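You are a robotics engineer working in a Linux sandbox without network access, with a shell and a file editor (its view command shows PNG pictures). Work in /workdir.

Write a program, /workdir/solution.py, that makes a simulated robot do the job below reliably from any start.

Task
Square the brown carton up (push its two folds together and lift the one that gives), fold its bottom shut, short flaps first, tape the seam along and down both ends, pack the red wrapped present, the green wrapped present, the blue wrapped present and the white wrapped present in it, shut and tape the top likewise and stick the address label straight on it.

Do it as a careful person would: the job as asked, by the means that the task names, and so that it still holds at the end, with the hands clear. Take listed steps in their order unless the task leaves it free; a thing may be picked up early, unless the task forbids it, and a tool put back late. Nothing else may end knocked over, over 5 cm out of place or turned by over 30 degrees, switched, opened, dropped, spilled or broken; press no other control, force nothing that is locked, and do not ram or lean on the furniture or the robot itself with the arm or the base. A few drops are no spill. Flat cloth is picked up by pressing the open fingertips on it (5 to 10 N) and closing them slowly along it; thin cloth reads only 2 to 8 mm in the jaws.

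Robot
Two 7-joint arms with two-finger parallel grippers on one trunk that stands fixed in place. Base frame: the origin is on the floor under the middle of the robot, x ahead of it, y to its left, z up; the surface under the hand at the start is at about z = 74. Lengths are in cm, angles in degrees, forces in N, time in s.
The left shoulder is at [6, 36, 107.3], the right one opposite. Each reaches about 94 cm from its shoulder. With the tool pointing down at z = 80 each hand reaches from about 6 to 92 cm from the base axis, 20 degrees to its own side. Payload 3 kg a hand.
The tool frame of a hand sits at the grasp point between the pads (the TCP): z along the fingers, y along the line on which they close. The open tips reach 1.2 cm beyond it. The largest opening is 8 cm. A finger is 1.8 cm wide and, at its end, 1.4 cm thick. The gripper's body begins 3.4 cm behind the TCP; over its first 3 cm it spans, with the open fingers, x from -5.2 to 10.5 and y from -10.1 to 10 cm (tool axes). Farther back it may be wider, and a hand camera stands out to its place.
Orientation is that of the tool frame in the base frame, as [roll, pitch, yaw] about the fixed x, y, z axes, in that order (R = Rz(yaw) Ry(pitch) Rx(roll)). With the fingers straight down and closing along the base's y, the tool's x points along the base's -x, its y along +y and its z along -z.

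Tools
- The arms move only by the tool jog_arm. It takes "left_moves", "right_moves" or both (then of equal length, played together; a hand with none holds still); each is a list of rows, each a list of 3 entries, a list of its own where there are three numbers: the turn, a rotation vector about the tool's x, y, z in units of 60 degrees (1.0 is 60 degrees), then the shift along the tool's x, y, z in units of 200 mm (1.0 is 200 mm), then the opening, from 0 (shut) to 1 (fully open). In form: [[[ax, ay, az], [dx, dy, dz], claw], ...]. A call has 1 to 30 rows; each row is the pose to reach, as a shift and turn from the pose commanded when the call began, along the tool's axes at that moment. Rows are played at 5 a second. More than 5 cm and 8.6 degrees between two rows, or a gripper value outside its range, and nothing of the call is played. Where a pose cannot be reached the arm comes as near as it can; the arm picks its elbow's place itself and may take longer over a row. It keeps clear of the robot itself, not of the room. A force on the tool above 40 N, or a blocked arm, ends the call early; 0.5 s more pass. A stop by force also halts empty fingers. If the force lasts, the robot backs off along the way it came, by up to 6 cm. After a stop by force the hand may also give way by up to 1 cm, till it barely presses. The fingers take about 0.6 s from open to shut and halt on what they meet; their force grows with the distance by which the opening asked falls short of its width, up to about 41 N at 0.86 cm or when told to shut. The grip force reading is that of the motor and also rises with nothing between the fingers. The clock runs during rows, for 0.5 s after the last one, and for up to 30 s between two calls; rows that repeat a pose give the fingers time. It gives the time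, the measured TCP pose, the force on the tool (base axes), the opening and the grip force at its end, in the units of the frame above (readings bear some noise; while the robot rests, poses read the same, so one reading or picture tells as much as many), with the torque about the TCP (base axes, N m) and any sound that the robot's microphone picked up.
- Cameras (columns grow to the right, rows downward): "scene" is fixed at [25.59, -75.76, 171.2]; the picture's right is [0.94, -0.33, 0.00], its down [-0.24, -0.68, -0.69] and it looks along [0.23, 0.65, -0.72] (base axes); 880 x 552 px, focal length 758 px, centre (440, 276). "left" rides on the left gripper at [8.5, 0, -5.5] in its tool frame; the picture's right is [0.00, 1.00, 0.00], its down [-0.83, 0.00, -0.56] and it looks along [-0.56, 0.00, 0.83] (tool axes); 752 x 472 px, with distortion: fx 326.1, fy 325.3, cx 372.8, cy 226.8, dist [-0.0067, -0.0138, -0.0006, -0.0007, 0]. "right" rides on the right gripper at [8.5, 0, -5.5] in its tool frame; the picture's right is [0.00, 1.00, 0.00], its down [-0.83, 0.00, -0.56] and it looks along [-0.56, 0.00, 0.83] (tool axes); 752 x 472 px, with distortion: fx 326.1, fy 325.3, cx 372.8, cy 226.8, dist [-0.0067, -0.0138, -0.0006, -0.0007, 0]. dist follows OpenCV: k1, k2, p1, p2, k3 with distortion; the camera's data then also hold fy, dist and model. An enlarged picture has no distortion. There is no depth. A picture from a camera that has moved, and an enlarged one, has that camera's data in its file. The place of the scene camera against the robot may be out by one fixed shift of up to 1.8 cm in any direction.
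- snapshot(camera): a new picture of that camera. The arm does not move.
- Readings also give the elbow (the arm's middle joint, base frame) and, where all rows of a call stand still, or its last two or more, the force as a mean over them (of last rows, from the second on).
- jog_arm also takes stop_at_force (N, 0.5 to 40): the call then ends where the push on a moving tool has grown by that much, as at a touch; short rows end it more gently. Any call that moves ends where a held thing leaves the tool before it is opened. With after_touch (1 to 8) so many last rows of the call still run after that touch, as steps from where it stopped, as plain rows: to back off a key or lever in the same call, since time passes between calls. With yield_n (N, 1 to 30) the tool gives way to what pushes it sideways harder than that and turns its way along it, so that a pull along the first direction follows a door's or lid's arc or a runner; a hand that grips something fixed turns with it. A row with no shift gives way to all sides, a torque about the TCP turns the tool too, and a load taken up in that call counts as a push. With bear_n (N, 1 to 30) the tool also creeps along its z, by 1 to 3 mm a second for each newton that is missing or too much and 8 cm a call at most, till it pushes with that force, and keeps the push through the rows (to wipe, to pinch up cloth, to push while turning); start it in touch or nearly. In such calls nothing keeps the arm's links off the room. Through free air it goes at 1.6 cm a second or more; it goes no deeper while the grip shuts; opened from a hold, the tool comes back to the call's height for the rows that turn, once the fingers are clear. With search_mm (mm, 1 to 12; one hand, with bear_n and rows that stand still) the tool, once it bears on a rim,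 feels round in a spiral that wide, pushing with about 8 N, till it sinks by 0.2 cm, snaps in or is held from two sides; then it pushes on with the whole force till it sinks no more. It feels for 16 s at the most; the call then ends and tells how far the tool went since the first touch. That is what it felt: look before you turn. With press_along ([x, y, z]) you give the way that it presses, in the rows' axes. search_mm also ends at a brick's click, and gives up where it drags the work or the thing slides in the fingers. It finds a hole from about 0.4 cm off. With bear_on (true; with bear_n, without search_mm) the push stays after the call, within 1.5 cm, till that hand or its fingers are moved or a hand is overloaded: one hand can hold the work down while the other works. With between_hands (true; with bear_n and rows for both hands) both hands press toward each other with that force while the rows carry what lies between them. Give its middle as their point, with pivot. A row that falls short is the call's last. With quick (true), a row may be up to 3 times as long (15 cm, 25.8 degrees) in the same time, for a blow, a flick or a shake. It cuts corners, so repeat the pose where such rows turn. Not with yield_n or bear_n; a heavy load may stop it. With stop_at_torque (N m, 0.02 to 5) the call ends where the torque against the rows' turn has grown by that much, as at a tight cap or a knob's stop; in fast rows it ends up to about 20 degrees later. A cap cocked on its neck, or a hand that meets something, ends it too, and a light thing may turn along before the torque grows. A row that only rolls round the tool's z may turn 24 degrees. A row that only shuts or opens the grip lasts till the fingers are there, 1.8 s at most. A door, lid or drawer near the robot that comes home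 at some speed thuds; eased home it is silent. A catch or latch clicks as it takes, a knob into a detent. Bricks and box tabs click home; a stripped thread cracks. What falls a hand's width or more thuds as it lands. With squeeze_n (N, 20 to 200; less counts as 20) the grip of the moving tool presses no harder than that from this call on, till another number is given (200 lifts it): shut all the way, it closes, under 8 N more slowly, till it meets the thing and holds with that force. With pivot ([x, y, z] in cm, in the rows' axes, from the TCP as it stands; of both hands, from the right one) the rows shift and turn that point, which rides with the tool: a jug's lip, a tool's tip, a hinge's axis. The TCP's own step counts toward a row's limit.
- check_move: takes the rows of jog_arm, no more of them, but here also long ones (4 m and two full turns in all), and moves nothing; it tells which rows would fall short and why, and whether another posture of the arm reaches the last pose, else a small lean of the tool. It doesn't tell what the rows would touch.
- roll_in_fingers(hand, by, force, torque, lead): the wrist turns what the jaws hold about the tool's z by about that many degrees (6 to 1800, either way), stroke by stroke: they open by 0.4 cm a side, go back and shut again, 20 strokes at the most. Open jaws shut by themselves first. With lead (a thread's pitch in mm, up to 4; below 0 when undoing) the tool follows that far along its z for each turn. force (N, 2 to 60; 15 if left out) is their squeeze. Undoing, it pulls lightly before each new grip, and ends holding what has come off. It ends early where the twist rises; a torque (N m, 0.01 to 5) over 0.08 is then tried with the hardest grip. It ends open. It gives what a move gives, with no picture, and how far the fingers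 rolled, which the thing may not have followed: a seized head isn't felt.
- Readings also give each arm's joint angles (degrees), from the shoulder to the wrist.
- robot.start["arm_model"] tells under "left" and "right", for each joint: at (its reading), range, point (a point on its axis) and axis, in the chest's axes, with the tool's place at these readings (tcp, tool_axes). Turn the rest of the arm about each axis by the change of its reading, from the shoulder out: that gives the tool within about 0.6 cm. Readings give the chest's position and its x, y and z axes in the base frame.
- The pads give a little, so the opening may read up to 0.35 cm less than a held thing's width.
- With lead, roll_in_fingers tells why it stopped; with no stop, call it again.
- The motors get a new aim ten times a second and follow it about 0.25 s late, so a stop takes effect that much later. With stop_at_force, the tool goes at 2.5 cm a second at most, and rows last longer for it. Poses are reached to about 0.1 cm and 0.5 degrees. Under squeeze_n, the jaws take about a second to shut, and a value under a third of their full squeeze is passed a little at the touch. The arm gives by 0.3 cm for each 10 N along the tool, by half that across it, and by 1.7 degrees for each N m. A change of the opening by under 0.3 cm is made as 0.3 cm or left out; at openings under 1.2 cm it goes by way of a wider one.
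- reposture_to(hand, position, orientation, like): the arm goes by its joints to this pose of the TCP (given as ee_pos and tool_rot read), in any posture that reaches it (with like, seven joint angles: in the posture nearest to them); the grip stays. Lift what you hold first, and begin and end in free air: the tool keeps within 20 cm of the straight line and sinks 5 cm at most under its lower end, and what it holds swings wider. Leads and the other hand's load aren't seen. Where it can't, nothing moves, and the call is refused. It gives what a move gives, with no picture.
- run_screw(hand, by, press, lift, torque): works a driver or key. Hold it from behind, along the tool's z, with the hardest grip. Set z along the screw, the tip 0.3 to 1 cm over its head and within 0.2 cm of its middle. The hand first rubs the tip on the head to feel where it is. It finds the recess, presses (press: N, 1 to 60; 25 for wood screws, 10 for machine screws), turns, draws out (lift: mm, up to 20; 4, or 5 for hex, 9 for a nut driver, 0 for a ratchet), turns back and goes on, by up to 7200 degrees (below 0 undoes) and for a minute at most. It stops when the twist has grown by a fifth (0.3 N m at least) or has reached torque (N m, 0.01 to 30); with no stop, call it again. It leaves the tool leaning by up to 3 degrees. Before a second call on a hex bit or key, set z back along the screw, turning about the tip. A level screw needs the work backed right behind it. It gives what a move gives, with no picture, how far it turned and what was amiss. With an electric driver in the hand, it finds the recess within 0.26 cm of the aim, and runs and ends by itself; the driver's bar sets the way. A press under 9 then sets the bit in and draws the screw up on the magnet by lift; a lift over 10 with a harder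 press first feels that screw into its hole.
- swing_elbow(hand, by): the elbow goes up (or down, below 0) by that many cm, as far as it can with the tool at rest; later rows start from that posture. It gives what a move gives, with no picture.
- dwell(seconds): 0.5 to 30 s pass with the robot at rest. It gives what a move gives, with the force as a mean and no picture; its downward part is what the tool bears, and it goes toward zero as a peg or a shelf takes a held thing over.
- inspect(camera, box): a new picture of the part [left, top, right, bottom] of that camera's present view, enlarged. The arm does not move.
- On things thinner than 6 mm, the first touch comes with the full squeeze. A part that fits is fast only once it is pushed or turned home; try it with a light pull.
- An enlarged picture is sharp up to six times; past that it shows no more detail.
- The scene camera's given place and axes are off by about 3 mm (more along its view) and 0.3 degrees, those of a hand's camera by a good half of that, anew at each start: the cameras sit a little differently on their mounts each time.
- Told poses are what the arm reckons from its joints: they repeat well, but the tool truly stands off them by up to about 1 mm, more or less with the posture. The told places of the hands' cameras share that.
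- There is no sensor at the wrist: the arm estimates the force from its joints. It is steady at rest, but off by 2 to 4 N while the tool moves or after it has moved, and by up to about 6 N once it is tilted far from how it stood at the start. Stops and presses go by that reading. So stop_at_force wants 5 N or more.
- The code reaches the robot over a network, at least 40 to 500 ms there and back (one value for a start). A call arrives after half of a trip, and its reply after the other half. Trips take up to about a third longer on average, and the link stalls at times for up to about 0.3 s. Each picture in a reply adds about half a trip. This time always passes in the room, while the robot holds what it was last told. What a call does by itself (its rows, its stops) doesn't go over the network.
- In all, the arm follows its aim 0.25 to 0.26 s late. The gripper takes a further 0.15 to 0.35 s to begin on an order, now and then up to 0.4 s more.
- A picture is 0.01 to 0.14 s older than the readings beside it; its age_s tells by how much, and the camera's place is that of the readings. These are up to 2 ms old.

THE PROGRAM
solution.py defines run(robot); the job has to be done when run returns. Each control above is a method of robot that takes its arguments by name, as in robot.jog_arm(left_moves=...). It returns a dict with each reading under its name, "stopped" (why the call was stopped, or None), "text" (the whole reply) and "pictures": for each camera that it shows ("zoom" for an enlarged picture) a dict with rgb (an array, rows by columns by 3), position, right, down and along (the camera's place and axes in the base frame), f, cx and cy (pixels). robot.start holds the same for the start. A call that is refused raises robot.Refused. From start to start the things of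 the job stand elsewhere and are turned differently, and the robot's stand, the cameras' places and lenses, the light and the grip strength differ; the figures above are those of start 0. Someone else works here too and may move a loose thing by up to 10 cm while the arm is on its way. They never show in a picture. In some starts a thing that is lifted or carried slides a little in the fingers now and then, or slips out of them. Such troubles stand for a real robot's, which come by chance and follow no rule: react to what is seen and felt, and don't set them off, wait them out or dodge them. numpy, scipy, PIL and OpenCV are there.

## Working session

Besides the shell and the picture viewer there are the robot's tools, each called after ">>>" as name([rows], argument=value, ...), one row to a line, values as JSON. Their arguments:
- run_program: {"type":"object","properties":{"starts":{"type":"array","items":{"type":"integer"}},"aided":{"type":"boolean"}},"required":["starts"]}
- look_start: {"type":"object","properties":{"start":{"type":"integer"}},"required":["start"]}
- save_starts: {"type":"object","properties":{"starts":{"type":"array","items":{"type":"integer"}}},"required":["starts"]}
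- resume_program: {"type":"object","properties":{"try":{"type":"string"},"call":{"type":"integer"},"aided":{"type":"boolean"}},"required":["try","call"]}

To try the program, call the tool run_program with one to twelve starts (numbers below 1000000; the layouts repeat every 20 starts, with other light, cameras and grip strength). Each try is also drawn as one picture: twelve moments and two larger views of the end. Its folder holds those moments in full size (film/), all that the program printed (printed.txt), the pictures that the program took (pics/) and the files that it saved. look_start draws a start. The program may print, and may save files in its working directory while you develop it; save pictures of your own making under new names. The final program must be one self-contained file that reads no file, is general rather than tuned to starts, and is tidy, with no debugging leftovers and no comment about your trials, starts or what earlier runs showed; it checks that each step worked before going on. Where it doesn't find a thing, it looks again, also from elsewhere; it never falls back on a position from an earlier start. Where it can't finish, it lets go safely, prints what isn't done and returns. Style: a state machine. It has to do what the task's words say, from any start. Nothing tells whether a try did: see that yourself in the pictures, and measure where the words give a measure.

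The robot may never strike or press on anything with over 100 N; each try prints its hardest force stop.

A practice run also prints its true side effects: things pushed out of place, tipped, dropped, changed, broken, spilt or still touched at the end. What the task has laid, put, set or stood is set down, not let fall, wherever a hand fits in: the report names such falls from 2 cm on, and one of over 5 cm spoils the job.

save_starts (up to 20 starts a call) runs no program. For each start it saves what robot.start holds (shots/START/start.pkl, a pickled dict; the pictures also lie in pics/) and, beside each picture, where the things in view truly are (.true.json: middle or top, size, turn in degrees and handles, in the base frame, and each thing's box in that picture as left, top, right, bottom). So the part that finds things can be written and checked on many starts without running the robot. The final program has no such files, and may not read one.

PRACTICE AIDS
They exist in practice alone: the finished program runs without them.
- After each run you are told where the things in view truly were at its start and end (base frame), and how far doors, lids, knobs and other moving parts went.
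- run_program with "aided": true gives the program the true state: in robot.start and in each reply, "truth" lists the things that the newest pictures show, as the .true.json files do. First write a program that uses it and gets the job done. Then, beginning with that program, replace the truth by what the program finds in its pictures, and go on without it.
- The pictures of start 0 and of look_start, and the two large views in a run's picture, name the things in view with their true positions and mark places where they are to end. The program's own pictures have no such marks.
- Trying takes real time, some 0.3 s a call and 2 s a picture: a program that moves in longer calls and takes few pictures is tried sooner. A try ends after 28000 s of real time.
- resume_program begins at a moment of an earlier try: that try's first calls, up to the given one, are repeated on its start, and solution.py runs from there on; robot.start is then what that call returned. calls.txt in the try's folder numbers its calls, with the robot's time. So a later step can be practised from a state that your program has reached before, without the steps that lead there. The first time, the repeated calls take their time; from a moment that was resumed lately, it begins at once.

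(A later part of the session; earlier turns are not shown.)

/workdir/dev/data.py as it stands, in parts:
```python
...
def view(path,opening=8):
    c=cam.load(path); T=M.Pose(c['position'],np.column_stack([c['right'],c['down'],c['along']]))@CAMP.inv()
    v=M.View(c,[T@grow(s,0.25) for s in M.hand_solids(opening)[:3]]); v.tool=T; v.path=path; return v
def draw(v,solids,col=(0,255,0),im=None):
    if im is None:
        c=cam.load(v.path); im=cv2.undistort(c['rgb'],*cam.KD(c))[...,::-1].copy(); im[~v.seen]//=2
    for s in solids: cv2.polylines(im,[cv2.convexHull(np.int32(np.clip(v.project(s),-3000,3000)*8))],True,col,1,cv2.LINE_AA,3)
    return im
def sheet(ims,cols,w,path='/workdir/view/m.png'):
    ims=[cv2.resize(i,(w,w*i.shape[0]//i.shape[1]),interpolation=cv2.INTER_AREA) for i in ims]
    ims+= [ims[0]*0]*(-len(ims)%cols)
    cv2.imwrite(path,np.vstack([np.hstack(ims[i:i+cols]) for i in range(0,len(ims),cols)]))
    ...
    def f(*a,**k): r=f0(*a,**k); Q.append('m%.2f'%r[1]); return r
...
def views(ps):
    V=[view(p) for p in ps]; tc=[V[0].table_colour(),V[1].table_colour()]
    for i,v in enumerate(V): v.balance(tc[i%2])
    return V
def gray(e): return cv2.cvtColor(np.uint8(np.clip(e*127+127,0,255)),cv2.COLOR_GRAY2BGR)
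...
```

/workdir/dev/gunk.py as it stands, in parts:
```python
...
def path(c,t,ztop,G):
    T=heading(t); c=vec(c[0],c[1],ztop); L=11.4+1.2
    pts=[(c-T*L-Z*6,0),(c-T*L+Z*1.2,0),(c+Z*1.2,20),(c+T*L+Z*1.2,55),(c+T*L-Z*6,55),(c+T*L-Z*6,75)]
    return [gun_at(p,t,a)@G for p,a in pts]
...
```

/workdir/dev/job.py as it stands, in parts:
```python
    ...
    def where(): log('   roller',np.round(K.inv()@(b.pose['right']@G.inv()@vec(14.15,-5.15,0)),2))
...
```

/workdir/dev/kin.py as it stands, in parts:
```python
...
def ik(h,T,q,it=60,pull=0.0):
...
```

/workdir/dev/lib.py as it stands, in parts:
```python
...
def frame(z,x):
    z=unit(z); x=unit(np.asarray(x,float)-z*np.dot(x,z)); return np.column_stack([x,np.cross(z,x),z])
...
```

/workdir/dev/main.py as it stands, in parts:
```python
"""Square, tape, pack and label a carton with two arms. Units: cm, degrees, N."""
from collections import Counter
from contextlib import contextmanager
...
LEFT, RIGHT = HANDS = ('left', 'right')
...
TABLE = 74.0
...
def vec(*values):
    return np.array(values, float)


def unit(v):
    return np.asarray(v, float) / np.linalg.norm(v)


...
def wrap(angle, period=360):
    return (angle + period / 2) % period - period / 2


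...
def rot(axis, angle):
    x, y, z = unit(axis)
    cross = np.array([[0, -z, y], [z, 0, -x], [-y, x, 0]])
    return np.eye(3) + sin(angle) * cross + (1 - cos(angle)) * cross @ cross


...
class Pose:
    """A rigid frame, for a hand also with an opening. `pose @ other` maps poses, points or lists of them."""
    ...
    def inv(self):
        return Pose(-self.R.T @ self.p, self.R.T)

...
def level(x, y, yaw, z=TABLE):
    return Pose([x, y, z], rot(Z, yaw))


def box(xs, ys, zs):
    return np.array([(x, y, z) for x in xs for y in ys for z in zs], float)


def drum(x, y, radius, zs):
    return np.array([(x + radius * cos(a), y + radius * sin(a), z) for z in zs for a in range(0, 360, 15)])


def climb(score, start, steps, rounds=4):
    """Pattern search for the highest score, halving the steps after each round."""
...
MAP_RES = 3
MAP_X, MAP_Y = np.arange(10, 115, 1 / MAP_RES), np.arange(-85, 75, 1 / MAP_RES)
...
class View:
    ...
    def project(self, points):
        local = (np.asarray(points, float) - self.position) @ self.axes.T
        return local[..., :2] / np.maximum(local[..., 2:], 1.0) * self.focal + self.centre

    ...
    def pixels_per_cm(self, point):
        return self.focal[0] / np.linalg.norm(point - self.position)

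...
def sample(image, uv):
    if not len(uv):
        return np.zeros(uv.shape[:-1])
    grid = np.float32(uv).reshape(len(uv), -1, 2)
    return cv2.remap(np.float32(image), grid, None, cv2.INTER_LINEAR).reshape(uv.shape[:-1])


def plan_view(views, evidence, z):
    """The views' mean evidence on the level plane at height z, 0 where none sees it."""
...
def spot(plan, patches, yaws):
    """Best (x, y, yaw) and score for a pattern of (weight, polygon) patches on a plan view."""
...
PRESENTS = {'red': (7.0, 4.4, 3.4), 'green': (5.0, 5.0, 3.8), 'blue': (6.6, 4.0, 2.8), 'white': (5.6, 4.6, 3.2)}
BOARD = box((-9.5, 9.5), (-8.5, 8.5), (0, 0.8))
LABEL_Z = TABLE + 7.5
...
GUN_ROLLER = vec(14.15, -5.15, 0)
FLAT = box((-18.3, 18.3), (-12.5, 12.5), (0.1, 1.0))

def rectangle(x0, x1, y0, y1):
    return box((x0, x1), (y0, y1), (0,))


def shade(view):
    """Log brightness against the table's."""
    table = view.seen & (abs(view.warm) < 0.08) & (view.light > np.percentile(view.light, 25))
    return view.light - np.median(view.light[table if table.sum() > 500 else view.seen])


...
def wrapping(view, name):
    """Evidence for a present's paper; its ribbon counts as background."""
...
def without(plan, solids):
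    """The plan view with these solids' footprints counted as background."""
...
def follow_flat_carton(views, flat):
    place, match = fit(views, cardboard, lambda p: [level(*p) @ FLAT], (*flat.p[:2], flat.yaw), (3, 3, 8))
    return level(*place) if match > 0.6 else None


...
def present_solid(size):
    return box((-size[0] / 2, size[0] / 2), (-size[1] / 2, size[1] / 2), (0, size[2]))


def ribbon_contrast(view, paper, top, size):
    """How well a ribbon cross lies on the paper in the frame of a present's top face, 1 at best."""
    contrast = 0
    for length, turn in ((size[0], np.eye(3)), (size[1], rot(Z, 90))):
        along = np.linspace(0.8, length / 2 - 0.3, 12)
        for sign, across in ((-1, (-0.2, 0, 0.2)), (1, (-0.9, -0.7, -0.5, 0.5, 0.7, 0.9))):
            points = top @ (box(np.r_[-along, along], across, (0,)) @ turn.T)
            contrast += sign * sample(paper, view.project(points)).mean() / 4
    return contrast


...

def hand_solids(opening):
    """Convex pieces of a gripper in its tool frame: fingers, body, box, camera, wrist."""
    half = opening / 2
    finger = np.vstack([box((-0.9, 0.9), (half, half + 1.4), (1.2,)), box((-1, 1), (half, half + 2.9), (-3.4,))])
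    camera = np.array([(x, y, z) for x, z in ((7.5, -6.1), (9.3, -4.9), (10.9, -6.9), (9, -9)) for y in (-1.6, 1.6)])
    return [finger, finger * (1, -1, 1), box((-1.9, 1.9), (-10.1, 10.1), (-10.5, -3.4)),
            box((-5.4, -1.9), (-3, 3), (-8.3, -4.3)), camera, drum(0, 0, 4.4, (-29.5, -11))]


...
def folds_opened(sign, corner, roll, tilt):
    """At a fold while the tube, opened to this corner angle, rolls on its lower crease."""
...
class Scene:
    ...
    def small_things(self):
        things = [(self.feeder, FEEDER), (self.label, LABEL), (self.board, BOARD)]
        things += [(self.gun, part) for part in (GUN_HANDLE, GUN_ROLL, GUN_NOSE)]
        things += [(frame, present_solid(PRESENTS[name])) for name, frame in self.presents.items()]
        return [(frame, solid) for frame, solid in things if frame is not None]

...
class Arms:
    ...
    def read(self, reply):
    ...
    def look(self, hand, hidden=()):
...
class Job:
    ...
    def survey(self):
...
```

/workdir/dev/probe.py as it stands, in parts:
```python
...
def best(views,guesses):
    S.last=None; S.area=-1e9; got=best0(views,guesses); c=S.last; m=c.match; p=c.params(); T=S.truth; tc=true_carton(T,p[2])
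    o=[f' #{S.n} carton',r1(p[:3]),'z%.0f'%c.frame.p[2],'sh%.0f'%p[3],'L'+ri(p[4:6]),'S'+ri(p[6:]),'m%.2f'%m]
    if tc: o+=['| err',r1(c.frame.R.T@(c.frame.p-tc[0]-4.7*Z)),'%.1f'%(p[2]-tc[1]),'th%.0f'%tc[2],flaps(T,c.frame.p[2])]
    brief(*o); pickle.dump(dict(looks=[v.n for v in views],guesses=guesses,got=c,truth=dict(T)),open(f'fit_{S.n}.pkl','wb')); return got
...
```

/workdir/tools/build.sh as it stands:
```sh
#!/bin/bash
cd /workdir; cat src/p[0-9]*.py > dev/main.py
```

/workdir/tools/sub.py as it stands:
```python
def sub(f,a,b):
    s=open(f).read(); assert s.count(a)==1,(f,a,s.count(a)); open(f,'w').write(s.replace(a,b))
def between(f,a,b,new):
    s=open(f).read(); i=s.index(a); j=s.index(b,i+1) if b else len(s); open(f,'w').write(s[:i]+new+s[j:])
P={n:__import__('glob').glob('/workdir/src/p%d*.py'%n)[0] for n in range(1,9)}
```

View /workdir/view/m.png

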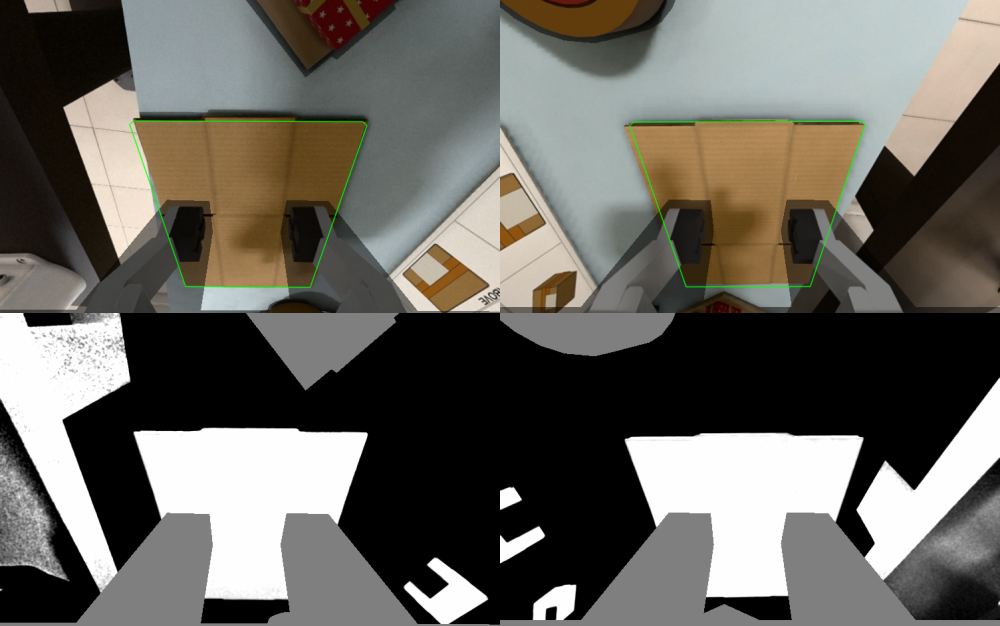

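```bash
cd /workdir; tail -12 runs/048_start5/brief.txt | cut -c1-170; ls runs/048_start5/pics/*.png | tail -8; ls runs/059_start101/pics/*left.png | sed -n '38,46p'; cat > /tmp/a.py <<'EOF'
import sys; sys.path.insert(0,'/workdir/dev')
from data import *
from main import *
import glob
r='/workdir/runs/048_start5'
ns=sorted(int(f.split('_')[-1][:-4]) for f in glob.glob(r+'/look_*.pkl')); print(ns[-8:])
V=[v for v in (look(r,n) for n in ns[-8:]) if v and 'left' in v.path][-2:]+[look('/workdir/runs/059_start102',150),look('/workdir/runs/059_start101',279)]
sheet([draw(v,[]) for v in V if v],2,640)
for v in V:
    if v: print(v.path,[(k,t['centre'],t['yaw'],t['tilt']) for k,t in v.truth.items() if '7.0' in k])
EOF
python3 /tmp/a.py; sed -n 9,116p src/p2*.py
```

```text
>check_taped #106 t239 
 #114 carton [55.2,-11.8,23.5] z91 sh5 L[93,92] S[91,91] m0.84 | err [0.2,0.3,0.0] 0.5 th88 [90,90,90,90]
>turn_over #114 t257 
 #128 carton [55.6,-11.2,24.7] z84 sh-1 L[2,0] S[6,-1] m0.85 | err [0.4,0.4,0.0] 1.7 th88 [0,1,0,1]
>open_long_flaps #128 t293 
 #135 carton [55.6,-10.9,24.2] z84 sh-2 L[-64,-59] S[6,-1] m0.75 | err [0.4,0.1,0.0] 0.2 th88 [-64,-64,0,1]
>pack #135 t307 
#143 ['pack:1359'] stopped in row 5 (left hand): the held thing left the tool; the commanded pose is now the measured one
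TROUBLE #143 pack stopped in row 5 (left hand): the held thing left the tool
#144 ['let_go:1451'] stopped in row 5 (left hand): the force on the tool passed its limit at 107 N (the readings are from after the stop); the commande
>look_again #145 t325 
END #145 t325 real668 elbow37/54 margin(10, 'lJ6#75') done3
runs/048_start5/pics/109_right.png
runs/048_start5/pics/142_left.png
runs/048_start5/pics/143_right.png
runs/048_start5/pics/158_left.png
runs/048_start5/pics/159_right.png
runs/048_start5/pics/166_left.png
runs/048_start5/pics/167_right.png
runs/048_start5/pics/171_left.png
runs/059_start101/pics/355_left.png
runs/059_start101/pics/365_left.png
runs/059_start101/pics/373_left.png
runs/059_start101/pics/377_left.png
runs/059_start101/pics/394_left.png
[86, 113, 114, 127, 128, 134, 135, 138]
/workdir/runs/048_start5/pics/166_left.png [('wrapped present7.0', [53.8, 29.3, 76.5], -63.0, 0)]
/workdir/runs/048_start5/pics/171_left.png [('wrapped present7.0', [53.8, 29.3, 76.5], -63.0, 0)]
/workdir/runs/059_start102/pics/183_left.png [('wrapped present7.0', [45.2, 18.6, 76.5], 93.0, 0)]
/workdir/runs/059_start101/pics/328_left.png [('wrapped present7.0', [53.5, -17.1, 76.1], 116.0, 0)]
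def ramp(value, zero, width):
    return np.clip((value - zero) / width, -1, 1)


class View:
    """An undistorted picture as log-colour features; `warm` and `green` are 0 on the table."""

    def __init__(self, picture, blockers=()):
        self.position = np.array(picture['position'], float)
        self.axes = np.array([picture[k] for k in ('right', 'down', 'along')], float)
        self.focal = vec(picture['f'], picture.get('fy', picture['f']))
        self.centre = vec(picture['cx'], picture['cy'])
        matrix = np.vstack([np.c_[np.diag(self.focal), self.centre], Z])
        dist = np.array(picture.get('dist', np.zeros(5)), float)
        rgb = cv2.undistort(np.asarray(picture['rgb'], np.float32) + 6, matrix, dist)
        self.shape = rgb.shape[:2]
        self.seen = cv2.erode((rgb.min(-1) > 5.9).astype(np.uint8), np.ones((5, 5))) > 0
        self.hide(blockers)
        r, g, b = np.log(np.maximum(cv2.GaussianBlur(rgb, (0, 0), 0.8), 6)).transpose(2, 0, 1)
        self.warm, self.green, self.light = r - b, g - (r + b) / 2, (r + g + b) / 3

    def hide(self, solids, margin=0.25):
        self.seen &= ~self.cover([solid + margin * np.sign(solid - solid.mean(0)) for solid in solids])

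    def table_colour(self):
        """The table is the coolest large area in front of the robot."""
        region = self.seen & self.cover([box((40, 70), (-50, 40), (TABLE,))])
        region &= abs(self.warm - np.percentile(self.warm[region], 20)) < 0.1
        return np.median(self.warm[region]), np.median(self.green[region])

    def balance(self, table_colour):
        self.warm -= table_colour[0]
        self.green -= table_colour[1]

    def project(self, points):
        local = (np.asarray(points, float) - self.position) @ self.axes.T
        return local[..., :2] / np.maximum(local[..., 2:], 1.0) * self.focal + self.centre

    def cover(self, solids, shrink=1):
        """Mask of the pixels that these convex solids fill."""
        mask = np.zeros((self.shape[0] // shrink, self.shape[1] // shrink), np.uint8)
        for solid in solids:
            if ((solid - self.position) @ self.axes[2]).max() > 1:
                corners = np.clip((self.project(solid) + 0.5) / shrink - 0.5, -3000, 3000)
                cv2.fillConvexPoly(mask, cv2.convexHull(np.int32(corners * 8)), 1, shift=3)
        return mask > 0

    def pixels_per_cm(self, point):
        return self.focal[0] / np.linalg.norm(point - self.position)

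    def outline(self, solids):
        """Samples of the silhouette: two vertex numbers, the share between them, the outward normal."""
        samples, first = [], 0
        for solid in solids:
            uv = self.project(solid)
            hull = cv2.convexHull(np.float32(uv), returnPoints=False).ravel()
            for a, b in zip(hull, np.roll(hull, -1)):
                length = np.linalg.norm(uv[b] - uv[a])
                if 2 < length < 3000:
                    normal = (uv[b] - uv[a])[::-1] * (1, -1) / length
                    count = int(length // 5) + 1
                    samples += [(first + a, first + b, (k + 0.5) / count, *normal) for k in range(count)]
            first += len(solid)
        samples = np.array(samples).reshape(-1, 5)
        uv, normals = self.outline_pixels(samples, solids), samples[:, 3:]
        free = np.float32(self.seen & ~self.cover(solids))
        keep = (sample(free, uv + 2.5 * normals) > 0.9) & (sample(np.float32(self.seen), uv - 2.5 * normals) > 0.9)
        return samples[keep]

    def outline_pixels(self, samples, solids):
        uv = self.project(np.concatenate(solids))
        a, b, share = samples[:, 0].astype(int), samples[:, 1].astype(int), samples[:, 2:3]
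        return uv[a] * (1 - share) + uv[b] * share


def sample(image, uv):
    if not len(uv):
        return np.zeros(uv.shape[:-1])
    grid = np.float32(uv).reshape(len(uv), -1, 2)
    return cv2.remap(np.float32(image), grid, None, cv2.INTER_LINEAR).reshape(uv.shape[:-1])


def plan_view(views, evidence, z):
    """The views' mean evidence on the level plane at height z, 0 where none sees it."""
    grid = np.stack(np.meshgrid(MAP_X, MAP_Y, [z], indexing='ij'), -1)[:, :, 0]
    total, weight = 0, 0
    for view in views:
        uv = view.project(grid)
        total = total + sample(evidence(view) * view.seen, uv)
        weight = weight + sample(view.seen, uv)
    return np.float32(total / np.maximum(weight, 1))


def spot(plan, patches, yaws):
    """Best (x, y, yaw) and score for a pattern of (weight, polygon) patches on a plan view."""
    reach = int(MAP_RES * max(np.hypot(*polygon[:, :2].T).max() for _, polygon in patches)) + 1
    padded = cv2.copyMakeBorder(plan, reach, reach, reach, reach, cv2.BORDER_CONSTANT, value=0)
    best = (None, -np.inf)
    for yaw in yaws:
        pattern = np.zeros((2 * reach + 1,) * 2, np.float32)
        for weight, polygon in patches:
            corners = (polygon @ rot(Z, yaw).T)[:, 1::-1] * MAP_RES + reach
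            cv2.fillConvexPoly(pattern, cv2.convexHull(np.int32(corners * 8)), weight, shift=3)
        _, score, _, (j, i) = cv2.minMaxLoc(cv2.matchTemplate(padded, pattern / abs(pattern).sum(), cv2.TM_CCORR))
        if score > best[1]:
            best = (vec(MAP_X[i], MAP_Y[j], yaw), score)
    return best
```

View /workdir/view/m.png

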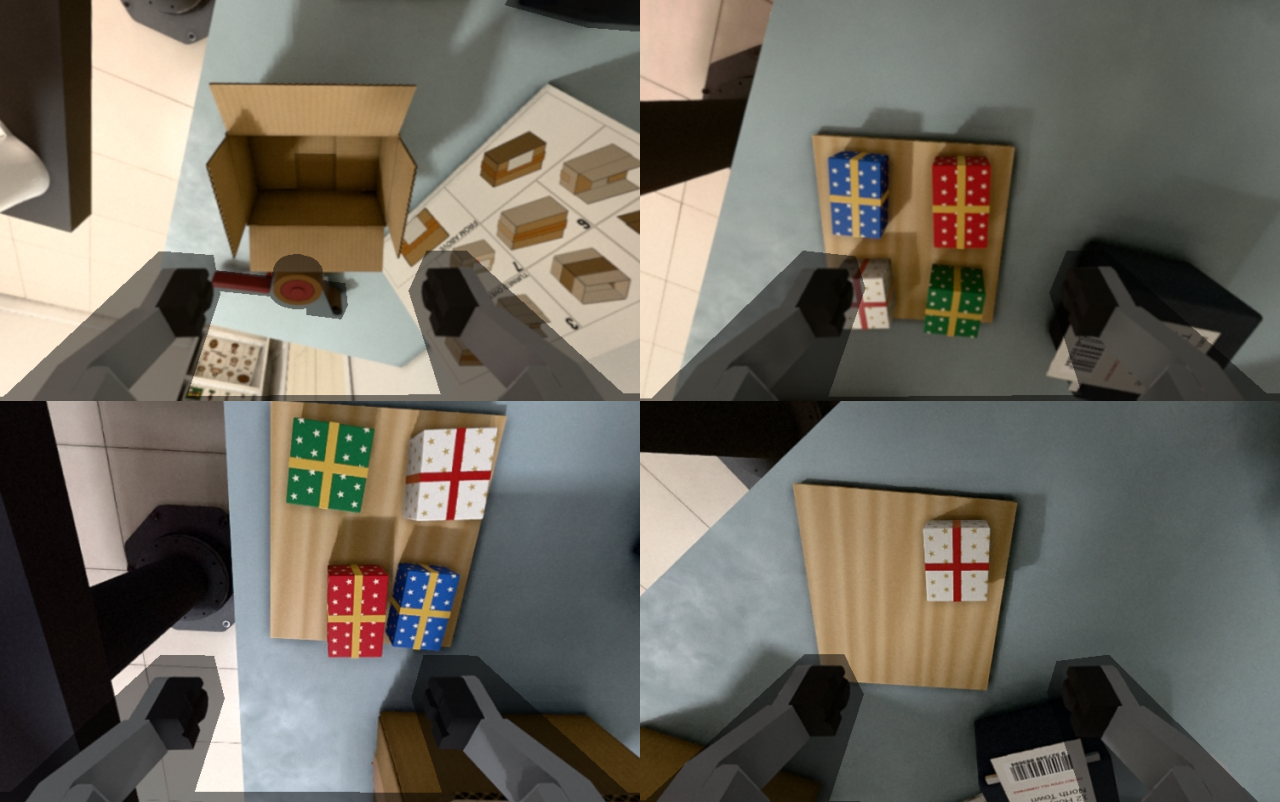

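```bash
cd /workdir; sed -n 1,60p dev/kin.py; cat tools/plan.py | head -40
```

```text
from lib import *
import pickle
M=pickle.load(open('/workdir/shots/0/start.pkl','rb'))['arm_model']
CH=vec(0,0,107.28)
def rod(a,t):
    K=np.array([[0,-a[2],a[1]],[a[2],0,-a[0]],[-a[1],a[0],0]]); return np.eye(3)+np.sin(t)*K+(1-np.cos(t))*K@K
def fk(h,q):
    m=M[h]; R=np.eye(3); p=np.zeros(3); A=[];P=[]
    for i in range(7):
        a=unit(m['axis'][i]); c=np.array(m['point'][i]); A.append(R@a); P.append(R@c+p+CH)
        Q=rod(a,np.radians(q[i]-m['at'][i])); p=p+R@(c-Q@c); R=R@Q
    return Pose(R@np.array(m['tcp'])+p+CH,R@np.array(m['tool_axes']).T),np.array(A),np.array(P)
def ik(h,T,q,it=60,pull=0.0):
    q=np.array(q,float); lo,hi=np.array(M[h]['range']).T; mid=(lo+hi)/2; half=(hi-lo)/2
    for k in range(it):
        F,A,P=fk(h,q); e=np.r_[(T.p-F.p)/20,np.radians(rotvec(T.R@F.R.T))]
        if np.abs(e).max()<2e-4 and k>2: break
        J=np.vstack([np.cross(A,F.p-P).T/20,A.T])
        u=(q-mid)/half; w=1/(1+ 30*np.abs(u)**8); Jw=J*w
        Ji=Jw.T@np.linalg.inv(Jw@J.T+1e-4*np.eye(6))
        g=-0.05*np.sign(u)*np.abs(u)**7*(k<it-15)
        d=Ji@e+(np.eye(7)-Ji@J)@g; d*=min(1,0.25/max(np.abs(d).max(),1e-9))
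        q=np.clip(q+np.degrees(d),lo,hi)
    F,_,P=fk(h,q); return q,F.gap(T),np.min(np.minimum(q-lo,hi-q)),P
def follow(h,poses,q=None,verbose=True):
    q=np.array(M[h]['at']) if q is None else q; cur=fk(h,q)[0]; worst=(0,0,999)
    for T in poses:
        d,a=cur.gap(T); n=int(max(1,d/5,a/10)); w=[0,0,999]
        for k in range(1,n+1):
            q,g,m,P=ik(h,cur.toward(T,k/n),q); w=[max(w[0],g[0]),max(w[1],g[1]),min(w[2],m)]
        cur=T; worst=(max(worst[0],w[0]),max(worst[1],w[1]),min(worst[2],w[2]))
        if verbose: print(h[0],T,np.round(q).astype(int).tolist(),'err %.1f %.1f margin %.0f'%tuple(w),'elbow',P[3].round().tolist(),'wrist',P[5].round().tolist())
    return q,worst
import sys,time,pickle; sys.path.insert(0,'/workdir/dev')
import kin, lib, numpy as np
from main import *
W=pickle.load(open('/workdir/dev/scenes.pkl','rb'))
L=lambda P: lib.Pose(P.p,P.R)
def start(h,c):
    P=overlook(SIGN[h],c,112); return kin.ik(h,L(P),[0,10,20 if h==LEFT else 0,115,0,55,-50 if h==LEFT else -65],it=100)[0]
def chk(h,c,ps):
    q,w=kin.follow(h,[L(p) for p in ps],start(h,c),verbose=False); return '%s%.0f'%('!' if w[0]>.2 or w[1]>1 else '',w[2])
last={}
b0=Scene.best_place
def bp(self,poses,solids,yaws,wish):
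    p=b0(self,poses,solids,yaws,wish); pts=level(*p,0)@cloud(solids + [solid for _, pose in poses for solid in hand_at(pose)]); c=self.clearances(pts)
    names=['feed','lab','board','gh','groll','gnose']+list(self.presents)+['wall','leaf']
    r=[np.linalg.norm(level(*p,0)@P@(-21*Z)-SHOULDER[h]) for h,P in poses]
    last['s']='%s c%.1f %s r%.0f-%.0f'%(str(p.round().astype(int).tolist()).replace(' ',''),c.min(),names[c.argmin()],min(r),max(r)); return p
Scene.best_place=bp
if __name__=='__main__':
  for n,(s,f) in sorted(W.items()):
    t=time.time(); p=s.place_for_squaring(f); o=['%d e%.0f'%(n,s.edge)]; p=p.p
    tape=[gun_on_lid(*a)@GUN_GRIP for a in ((0,8,0,-22.7),(0,-3.5,0,-22.7),(0,-3.5,0,-10.7),(14.5,4,0),(12,-5,0),(12,1,0),(2,1,0),(-6,1,20),(-11.4,1,40),(-12,-1,66),(-11.5,-5,66),(-12,-5,36),(-15,-5,30))]
    for z in (ON_FLAPS,ON_BOTTOM):
        if z==ON_BOTTOM: s.presents={}
        F=s.place_for_taping(z,p); p=F.p; o+=['|',last['s'],chk(RIGHT,p,[Pose([p[0],-40,108],down(0))]+F@tape)]
        if z==ON_FLAPS: o+=[chk(h,p,F.at_height(0)@[squeeze_wall(SIGN[h],z,t,g) for z,t,g in ((100,0,4),(85,0,0),(92.5,0,0),(92.5,60,0),(92.5,120,0),(92.5,180,0),(80.7,180,0),(100,180,8))]) for h in HANDS]
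    print(*o,flush=True)
```

```bash
cd /workdir; cat > /tmp/a.py <<'EOF'
import sys; sys.path.insert(0,'/workdir/dev')
import kin, lib, numpy as np
from main import *
L=lambda P: lib.Pose(P.p,P.R)
flat=level(51.4,-16.5,-81.6)
for st in ((37.5,0,0),(90,40,20),(115,60,32),(136,78,42)):
    P=flat@folds_opened(1,*st); print(st)
    for q0 in ([40,20,-20,125,-60,50,0],[25,20,10,125,-30,30,-20],[10,22,30,128,0,20,-50],[-19,34,63,131,27,10,-77]):
        q,g,m,Pp=kin.ik(LEFT,L(P),q0,it=60); print('  ',q.round().astype(int).tolist(),'%.1f'%g[0],Pp[3].round())
EOF
python3 /tmp/a.py; grep -h "square:113[45]\|square:11[01][0-9]" runs/059_*/log.txt runs/048_*/log.txt | grep -v "==" | grep -o "l\[[^|]*" | grep "9[23]\.[0-9]\]" | cut -c1-80 | head -24
```

```text
(37.5, 0, 0)
   [36, 20, 5, 123, -3, 38, -39] 0.0 [ 20.  25. 134.]
   [21, 21, 20, 123, -11, 38, -33] 0.0 [ 22.  27. 134.]
   [22, 21, 19, 123, -11, 38, -34] 0.0 [ 22.  27. 134.]
   [19, 21, 22, 123, -12, 38, -32] 0.0 [ 22.  27. 134.]
(90, 40, 20)
   [27, 17, 16, 128, 22, 22, -60] 0.0 [ 20.  27. 135.]
   [7, 19, 34, 128, 8, 21, -50] 0.0 [ 22.  29. 135.]
   [7, 19, 35, 128, 7, 21, -49] 0.0 [ 22.  29. 135.]
   [8, 19, 34, 128, 9, 21, -50] 0.0 [ 22.  29. 135.]
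(115, 60, 32)
   [14, 18, 31, 128, 45, 15, -82] 0.0 [ 21.  28. 135.]
   [-8, 25, 51, 131, 18, 10, -62] 0.0 [ 25.  32. 134.]
   [-7, 24, 50, 131, 20, 10, -64] 0.0 [ 24.  32. 134.]
   [-5, 24, 49, 130, 23, 11, -66] 0.0 [ 24.  31. 134.]
(136, 78, 42)
   [-4, 25, 51, 127, 62, 9, -102] 0.0 [ 24.  31. 134.]
   [-20, 36, 64, 133, 15, 0, -67] 0.0 [ 29.  36. 131.]
   [-18, 34, 63, 132, 25, 1, -75] 0.0 [ 28.  36. 131.]
   [-18, 34, 63, 132, 28, 1, -77] 0.0 [ 28.  35. 131.]
l[55.4,5.9,92.3] F[1,3,0] o4.0 g1 q[-14,19,41,128,35,32,-100] 
l[55.4,5.4,93.0] F[0,3,0] o4.0 g0 q[-21,21,47,127,47,34,-112] 
l[42.8,-1.9,92.3] F[0,4,-1] o4.03 g0 q[-16,12,64,142,52,10,-88] 
l[42.9,-2.5,92.8] F[-1,14,-1] o4.03 g0 q[-32,29,81,142,62,-2,-106] 
l[50.1,1.9,92.3] F[0,2,-1] o4.0 g0 q[-6,14,41,134,46,25,-99] 
l[50.2,1.4,92.8] F[0,9,0] o4.0 g0 q[-12,15,47,133,63,28,-115] 
l[65.2,10.3,92.3] F[-1,3,0] o4.0 g0 q[-12,28,33,112,27,38,-96] 
l[65.2,9.7,92.8] F[-2,11,1] o4.0 g0 q[-19,31,39,112,36,38,-106] 
l[50.4,-5.8,92.3] F[0,2,2] o4.0 g0 q[-5,24,48,130,23,11,-66] 
l[50.6,-6.4,92.8] F[1,0,4] o4.0 g0 q[-19,34,63,131,27,3,-77] 
l[49.1,-2.2,92.4] F[-1,1,0] o4.01 g0 q[-9,18,50,134,38,16,-84] 
l[49.3,-2.8,92.8] F[-2,12,2] o4.01 g0 q[-22,26,65,134,52,11,-102] 
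l[54.6,-2.5,92.4] F[-2,1,1] o4.02 q[-10,26,47,126,23,17,-73] 
l[54.8,-3.1,92.8] F[-4,9,0] o4.02 q[-22,34,60,127,29,10,-85] 
l[47.3,2.6,92.3] F[-2,2,-1] o4.0 q[2,8,38,140,60,19,-98] 
l[47.5,2.0,92.9] F[-2,9,-1] o4.0 q[-2,8,40,138,80,24,-119] 
l[63.3,9.6,92.3] F[0,1,2] o4.0 q[-10,25,32,117,31,34,-95] 
l[63.5,9.0,92.8] F[-1,10,3] o4.0 q[-17,28,39,117,42,35,-106] 
l[49.9,-1.8,92.4] F[-1,2,0] o4.0 q[-10,19,49,132,35,21,-88] 
l[50.0,-2.4,92.8] F[-1,11,2] o4.0 q[-21,25,61,132,48,18,-103] 
```

```bash
cd /workdir; cat > /tmp/ed.py <<'EOF'
from sub import *
sub(P[1],"from collections import Counter","from collections import Counter, namedtuple")
f=P[3]
sub(f,"BOARD = box(","Present = namedtuple('Present', 'frame size')\nBOARD = box(")
sub(f,"(3, 3, 8))\n    return level(*place) if match > 0.6 else None","(3, 3, 8))\n    return level(*place) if match > 0.42 else None")
between(f,"def ribbon_contrast(","def hand_solids",'''def ribbon_samples(size):
    """Points on a present's two ribbons (weight below 0) and beside them, from its middle, with their normals."""
    points, normals, weights = [], [], []
    for band, run, face in ((0, 1, 2), (1, 0, 2), (0, 2, 1), (1, 2, 0)):
        along = np.arange(0.8 if run < 2 else 0.25, size[run] / 2 - 0.25, 0.5)
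        for weight, across in ((-2, (-0.2, 0, 0.2)), (1, (-0.9, -0.7, -0.5, 0.5, 0.7, 0.9))):
            grid = box(across, np.r_[-along, along], (-size[face] / 2, size[face] / 2))
            points.append(grid[:, np.argsort((band, run, face))])
            normals.append(np.sign(grid[:, 2:]) * np.eye(3)[face])
            weights.append(np.full(len(grid), weight))
    return np.concatenate(points), np.concatenate(normals), np.concatenate(weights)


def present_match(view, paper, pose, size, ribbons):
    """How well the ribbons and the outline of a present with its middle at this pose lie on the paper, 1 at best."""
    points, normals, weights = ribbons
    weights = weights * np.maximum(normals @ unit(pose.inv() @ view.position), 0)
    match = weights @ sample(paper, view.project(pose @ points)) / abs(weights).sum() / 2
    for sign in (1, -1):
        corners = view.project(pose @ (CORNERS * (np.array(size) / 2 - 0.25 * sign)))
        hull = cv2.convexHull(np.float32(corners))[:, 0]
        sides = np.roll(hull, -1, 0) - hull
        outline = sample(paper, hull[:, None] + np.arange(0.05, 1, 0.1)[:, None] * sides[:, None])
        match += sign * np.average(outline.mean(1), weights=np.hypot(*sides.T)) / 4
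    return match


def find_present(view, name, board, taken):
    """The present as it lies, also on its side or end: the frame under its middle and its size in that frame."""
    size, paper = PRESENTS[name], np.where(view.seen, wrapping(view, name), np.float32(-1))
    plan, ribbons = without(plan_view([view], lambda _: paper, TABLE + 2.5), taken), ribbon_samples(size)
    for _ in range(3):
        blob, _ = spot(plan, [(-0.4, drum(0, 0, 5, (0,))), (1, drum(0, 0, 2.5, (0,)))], (0,))
        ray, tries = vec(*blob[:2], TABLE + 2.5) - view.position, []
        for tumble in (np.eye(3), rot(X, 90), rot(Y, 90)):
            lying = abs(tumble @ size)

            def foot(p):
                on_board = (abs(board.inv() @ vec(*p[:2], TABLE)) < BOARD[-1])[:2].all()
                return level(*p, TABLE + on_board * BOARD[-1, 2])

            def match(p):
                return present_match(view, paper, foot(p) @ Pose(lying[2] / 2 * Z, tumble), size, ribbons)
            middle = view.position + ray * (foot(blob).p[2] + lying[2] / 2 - view.position[2]) / ray[2]
            starts = (*middle[:2], 0) + box((-0.7, 0, 0.7), (-0.7, 0, 0.7), range(0, 180, 15))
            for start in sorted(starts, key=match)[-3:]:
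                place, score = climb(match, start, (0.4, 0.4, 8))
                tries.append((score, Present(foot(place), lying)))
            score, present = max(tries, key=lambda result: result[0])
            if score > 0.66:
                break
        if score > 0.5:
            return present
        plan = without(plan, [drum(*blob[:2], 3, (0,))])
    return None


''')
sub(f,"FLAT = box(","CORNERS = box((-1, 1), (-1, 1), (-1, 1))\nFLAT = box(")
sub(P[6],"things += [(frame, present_solid(PRESENTS[name])) for name, frame in self.presents.items()]","things += [(present.frame, present_solid(present.size)) for present in self.presents.values() if present]")
EOF
cd tools; python3 -c "import sys; sys.path.insert(0,'.'); exec(open('/tmp/ed.py').read())"; bash build.sh; cd ..
cat > /tmp/pres.py <<'EOF'
import sys,time; sys.path.insert(0,'/workdir/dev')
from data import *
import main as M
from main import *
sc=[]
c0=M.climb
def c(*a,**k): r=c0(*a,**k); sc.append(r[1]); return r
M.climb=c
def test(v,T,tag):
    b=T.get('present board'); 
    if not b: return
    board=level(*b['centre'][:2],b['yaw']); o=[]
    taken=[rectangle(0,120,-90,b['centre'][1]-16),rectangle(0,120,b['centre'][1]+16,90),rectangle(0,b['centre'][0]-14,-90,90),rectangle(b['centre'][0]+14,120,-90,90)]
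    for n,s in PRESENTS.items():
        t=T.get('wrapped present%.1f'%s[0])
        if not t or abs(t['centre'][1]-b['centre'][1])>13: continue
        sc.clear(); t0=time.time(); p=find_present(v,n,board,taken)
        if p is None: o.append('%s NONE %.2f'%(n[0],max(sc))); continue
        e=p.frame.p[:2]-t['centre'][:2]; o.append('%s %.1f/%.0f %.2f%s'%(n[0],np.hypot(*e),wrap(p.frame.yaw-t['yaw'],90 if n=='green' else 180),max(sc),'' if np.allclose(p.size,s) else ' TUMBLED'))
    print(tag,'z%.0f'%v.position[2],' | '.join(o),'%.1fs'%(time.time()-t0),flush=True)
if __name__=='__main__':
  for n,ps,T in survey():
    V=views(ps); test(V[0],T,n)
    for v in V[2:]:
        if 'left' in v.path and np.hypot(*(v.position[:2]-T['present board']['centre'][:2]))<16 and v.position[2]<112: test(v,T,n); break
EOF
python3 /tmp/pres.py
```

```text
20 z126 r NONE 0.43 | g 0.2/1 0.61 | b 0.4/1 0.60 | w 0.2/0 0.67 0.3s
20 z101 r NONE 0.37 | g 0.0/0 0.81 | b 0.2/0 0.76 | w 0.1/0 0.90 0.1s
41 z126 r 2.3/0 0.59 TUMBLED | g 0.2/0 0.69 | b 0.2/0 0.65 | w 0.1/0 0.71 0.1s
41 z101 r NONE 0.45 | g 0.1/0 0.78 | b 0.3/0 0.66 | w 0.2/0 0.87 0.1sTraceback (most recent call last):
  File "/tmp/pres.py", line 25, in <module>
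    if 'left' in v.path and np.hypot(*(v.position[:2]-T['present board']['centre'][:2]))<16 and v.position[2]<112: test(v,T,n); break
                                                      ~^^^^^^^^^^^^^^^^^
KeyError: 'present board'
```

```bash
cd /workdir; cat > /tmp/a.py <<'EOF'
import sys,time; sys.path.insert(0,'/workdir/dev')
from data import *
from main import *
ims=[]
for n,ps,T in survey()[:2]:
    V=views(ps); b=T['present board']
    for v in [V[0]]+[v for v in V[2:] if 'left' in v.path and np.hypot(*(v.position[:2]-b['centre'][:2]))<16 and v.position[2]<112][:1]:
        t=T['wrapped present7.0']; s=PRESENTS['red']; paper=np.where(v.seen,wrapping(v,'red'),np.float32(-1)); P=Pose(t['centre'],rot(Z,t['yaw']))
        print(present_match(v,paper,P,s,ribbon_samples(s)))
        u=v.project(P.p).astype(int); h=int(8*v.pixels_per_cm(P.p)); crop=lambda im:cv2.resize(cv2.getRectSubPix(im,(2*h,2*h),tuple(map(float,u))),(300,300))
        ims+=[crop(draw(v,[P@(CORNERS*s/2)])),crop(gray(paper))]
sheet(ims,4,300)
EOF
python3 /tmp/a.py
```

```text
0.6228823355815463
0.7834601109509736
0.7257521018739495
0.8135094924377653
```

View /workdir/view/m.png

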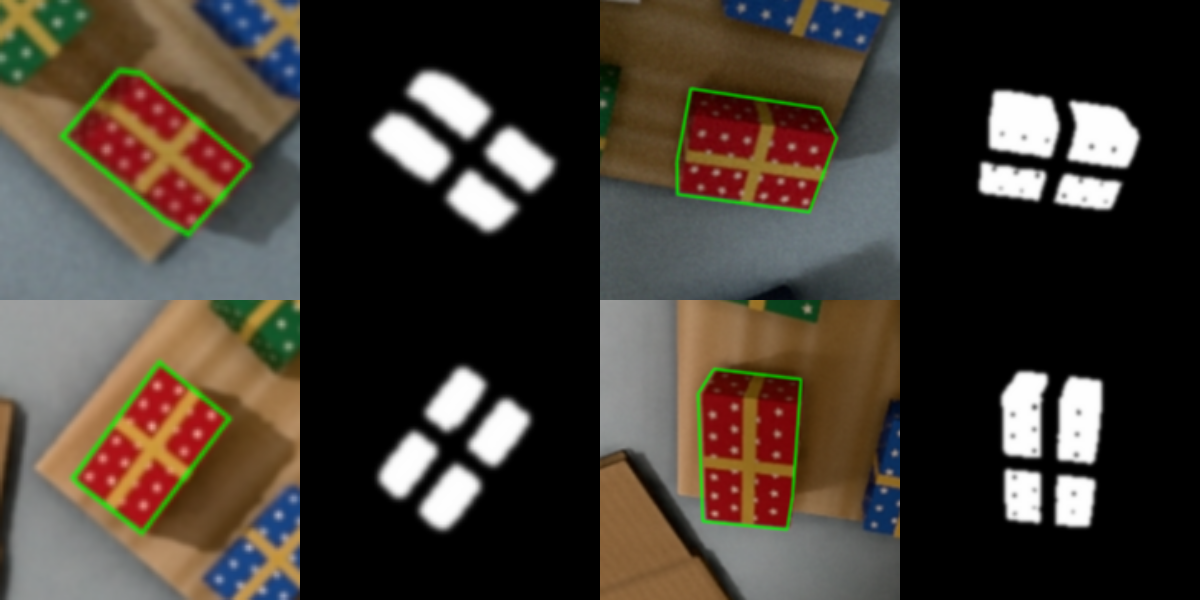

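```bash
cd /workdir; grep -n "MAP_" src/p2*.py | head -3; cat > /tmp/ed.py <<'EOF'
from sub import *
f=P[3]
sub(f,'''        blob, _ = spot(plan, [(-0.4, drum(0, 0, 5, (0,))), (1, drum(0, 0, 2.5, (0,)))], (0,))
''','''        blob, _ = spot(plan, [(-0.4, drum(0, 0, 5, (0,))), (1, drum(0, 0, 2.5, (0,)))], (0,))
        rows, columns = np.nonzero((plan > 0) & (np.hypot(MAP_X[:, None] - blob[0], MAP_Y - blob[1]) < 6))
        if len(rows) < 3 * MAP_RES ** 2:
            break
        blob[:2] = MAP_X[rows].mean(), MAP_Y[columns].mean()
''')
EOF
cd tools; python3 -c "import sys; sys.path.insert(0,'.'); exec(open('/tmp/ed.py').read())"; bash build.sh; cd ..; sed -i "s/T\['present board'\]\['centre'\]/T.get('present board',T['wrapped present7.0'])['centre']/" /tmp/pres.py; python3 /tmp/pres.py
```

```text
5:MAP_RES = 3
6:MAP_X, MAP_Y = np.arange(10, 115, 1 / MAP_RES), np.arange(-85, 75, 1 / MAP_RES)
93:    grid = np.stack(np.meshgrid(MAP_X, MAP_Y, [z], indexing='ij'), -1)[:, :, 0]
20 z126 r 0.3/0 0.75 | g 0.2/0 0.61 | b 0.4/1 0.60 | w 0.2/0 0.67 0.1s
20 z101 r 0.2/0 0.83 | g 0.0/-1 0.81 | b 0.2/0 0.76 | w 0.1/0 0.90 0.1s
41 z126 r 0.1/0 0.76 | g 0.2/0 0.69 | b 0.2/0 0.65 | w 0.1/0 0.71 0.1s
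41 z101 r 0.1/0 0.86 | g 0.2/1 0.78 | b 0.3/0 0.66 | w 0.1/0 0.87 0.1s
23 z126 r 0.1/0 0.76 | g 0.0/-1 0.70 | b 0.1/0 0.58 | w 0.1/-1 0.72 0.1s
23 z101 r 0.1/0 0.86 | g 0.1/0 0.79 | b 0.2/0 0.70 | w 0.1/-1 0.86 0.1s
24 z126 r 0.3/0 0.75 | g 0.3/0 0.67 | b 0.3/0 0.59 | w 0.3/1 0.59 0.2s
25 z126 r 0.2/0 0.76 | g 0.2/0 0.67 | b 0.2/0 0.63 | w 0.2/1 0.59 0.2s
25 z101 r 0.1/0 0.88 | g 0.2/0 0.78 | b 0.1/0 0.73 | w 0.2/0 0.76 0.1s
27 z126 r 0.1/0 0.71 | g 0.1/0 0.60 | b 0.1/1 0.63 | w 0.1/0 0.65 0.2s
28 z126 r 0.5/0 0.72 | g 0.4/-1 0.61 | b 0.4/0 0.55 | w NONE 0.32 0.7s
28 z101 r 0.3/0 0.74 | g 0.3/0 0.81 | b 0.2/1 0.66 | w 0.3/0 0.71 0.2s
29 z126 r 0.3/0 0.77 | g 0.3/0 0.62 | b 0.4/1 0.57 | w 0.2/1 0.55 0.2s
30 z126 r 0.2/0 0.73 | g 0.2/0 0.65 | b 0.2/0 0.61 | w NONE 0.49 0.5s
30 z101 r 0.2/0 0.89 | g 0.2/0 0.76 | b 0.3/0 0.75 | w 0.3/0 0.71 0.1s
31 z126 r 0.4/0 0.78 | g 0.3/0 0.68 | b 0.4/0 0.62 | w 0.3/-1 0.72 0.5s
31 z102 r 0.3/0 0.87 | g 0.2/1 0.79 | b 0.4/0 0.70 | w 0.2/-1 0.86 0.1s
34 z126 r 0.1/0 0.79 | g 0.1/0 0.71 | b 0.1/0 0.66 | w 0.1/0 0.68 0.1s
34 z101 r 0.1/0 0.84 | g 0.1/0 0.84 | b 0.1/0 0.75 | w 0.0/-1 0.80 0.1s
35 z126 r 0.4/0 0.76 | g 0.3/0 0.63 | b 0.3/1 0.59 | w 0.3/1 0.57 0.3s
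35 z102 r 0.3/0 0.87 | g 0.3/0 0.76 | b 0.3/0 0.72 | w 0.3/0 0.82 0.1s
36 z126 r 0.1/0 0.77 | g 0.1/-1 0.73 | b 0.0/0 0.67 | w NONE 0.39 0.9s
36 z101 r 0.1/0 0.84 | g 0.1/0 0.81 | b 0.1/0 0.77 | w 0.1/0 0.75 0.1s
37 z126 r 0.4/0 0.79 | g 0.3/-1 0.73 | b 0.4/0 0.65 | w 0.2/0 0.76 0.1s
37 z102 r 0.2/0 0.87 | g 0.2/0 0.84 | b 0.2/0 0.70 | w 0.1/0 0.69 0.3s
38 z126 r 0.2/0 0.79 | g 0.2/0 0.72 | b 0.2/0 0.66 | w 0.2/0 0.64 0.2s
38 z101 r 0.3/0 0.88 | g 0.3/0 0.80 | b 0.4/-1 0.70 | w 0.2/-1 0.87 0.1s
39 z126 r 0.3/0 0.77 | g 0.4/0 0.74 | b 0.3/0 0.65 | w 0.4/0 0.76 0.1s
```

```bash
cd /workdir; cat > /tmp/a.py <<'EOF'
import sys,time; sys.path.insert(0,'/workdir/dev')
from data import *
from main import *
ims=[]
for n,ps,T in survey():
    if n not in(28,30,36,29): continue
    v=views(ps)[0]
    t=T['wrapped present5.6']; s=PRESENTS['white']; paper=np.where(v.seen,wrapping(v,'white'),np.float32(-1)); P=Pose(t['centre'],rot(Z,t['yaw']))
    pts,nr,w=ribbon_samples(s); o=[]
    for face in np.vstack([np.eye(3),-np.eye(3)]):
        if face@unit(P.inv()@v.position)>0.15:
            uv=v.project(P@pts[(nr@face>0.5)&(w>0)]); o.append([round(float(np.median(sample(f,uv))),2) for f in (v.warm,v.green,shade(v))])
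    uv=v.project(level(*T['present board']['centre'][:2],T['present board']['yaw'],74.8)@box(np.arange(-9,9.1,.5),(-.4,0,.4),(0,)))
    print(n,round(present_match(v,paper,P,s,ribbon_samples(s)),2),o,'board',np.percentile(sample(v.warm,uv),(5,50)).round(2))
    u=v.project(P.p).astype(int); h=int(8*v.pixels_per_cm(P.p)); crop=lambda im:cv2.resize(cv2.getRectSubPix(im,(2*h,2*h),tuple(map(float,u))),(250,250))
    ims+=[crop(draw(v,[])),crop(gray(paper))]
sheet(ims,4,250)
EOF
python3 /tmp/a.py
```

```text
28 0.37 [[0.22, -0.03, 0.29]] board [0.57 0.97]
29 0.44 [[0.22, -0.03, 0.33]] board [0.58 1.03]
30 0.46 [[0.21, -0.03, 0.35]] board [0.59 0.66]
36 0.64 [[0.31, -0.01, -0.35], [0.2, -0.02, 0.14]] board [0.54 0.66]
```

View /workdir/view/m.png

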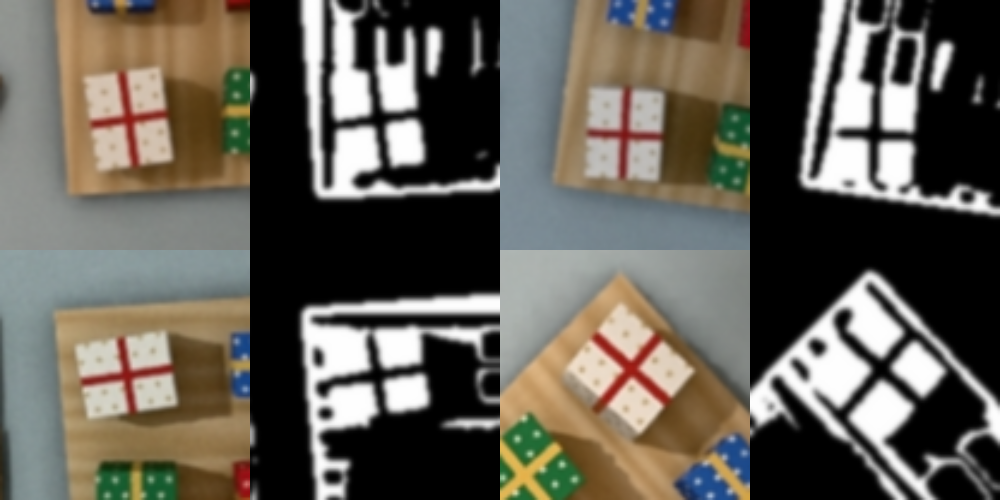

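```bash
cd /workdir; sed -i 's/(view.warm > 0.1) \& (view.warm < 0.6)/(view.warm > 0.1) \& (view.warm < 0.46)/' src/p3*.py; bash tools/build.sh; python3 /tmp/pres.py | awk '{print $1,$2,$(NF-3),$(NF-2),$(NF-1)}' | tr '\n' ';'
```

```text
20 z126 w 0.2/0 0.77;20 z101 w 0.1/0 0.87;41 z126 w 0.1/0 0.74;41 z101 w 0.2/1 0.83;23 z126 w 0.1/-1 0.71;23 z101 w 0.1/-1 0.83;24 z126 w 0.3/0 0.74;25 z126 w 0.3/0 0.76;25 z101 w 0.2/-1 0.84;27 z126 w 0.1/0 0.76;28 z126 w 0.4/0 0.75;28 z101 w NONE 0.45;29 z126 w 0.3/1 0.74;30 z126 w 0.2/0 0.74;30 z101 w 0.3/-1 0.85;31 z126 w 0.3/-1 0.77;31 z102 w 0.2/0 0.85;34 z126 w 0.0/0 0.77;34 z101 w 0.0/0 0.70;35 z126 w 0.3/-1 0.75;35 z102 w 0.2/0 0.83;36 z126 w 0.1/-1 0.79;36 z101 w 0.2/0 0.86;37 z126 w 0.3/0 0.78;37 z102 w 0.2/-1 0.64;38 z126 w 0.2/0 0.75;38 z101 w 0.2/-1 0.86;39 z126 w 0.4/0 0.75;
```

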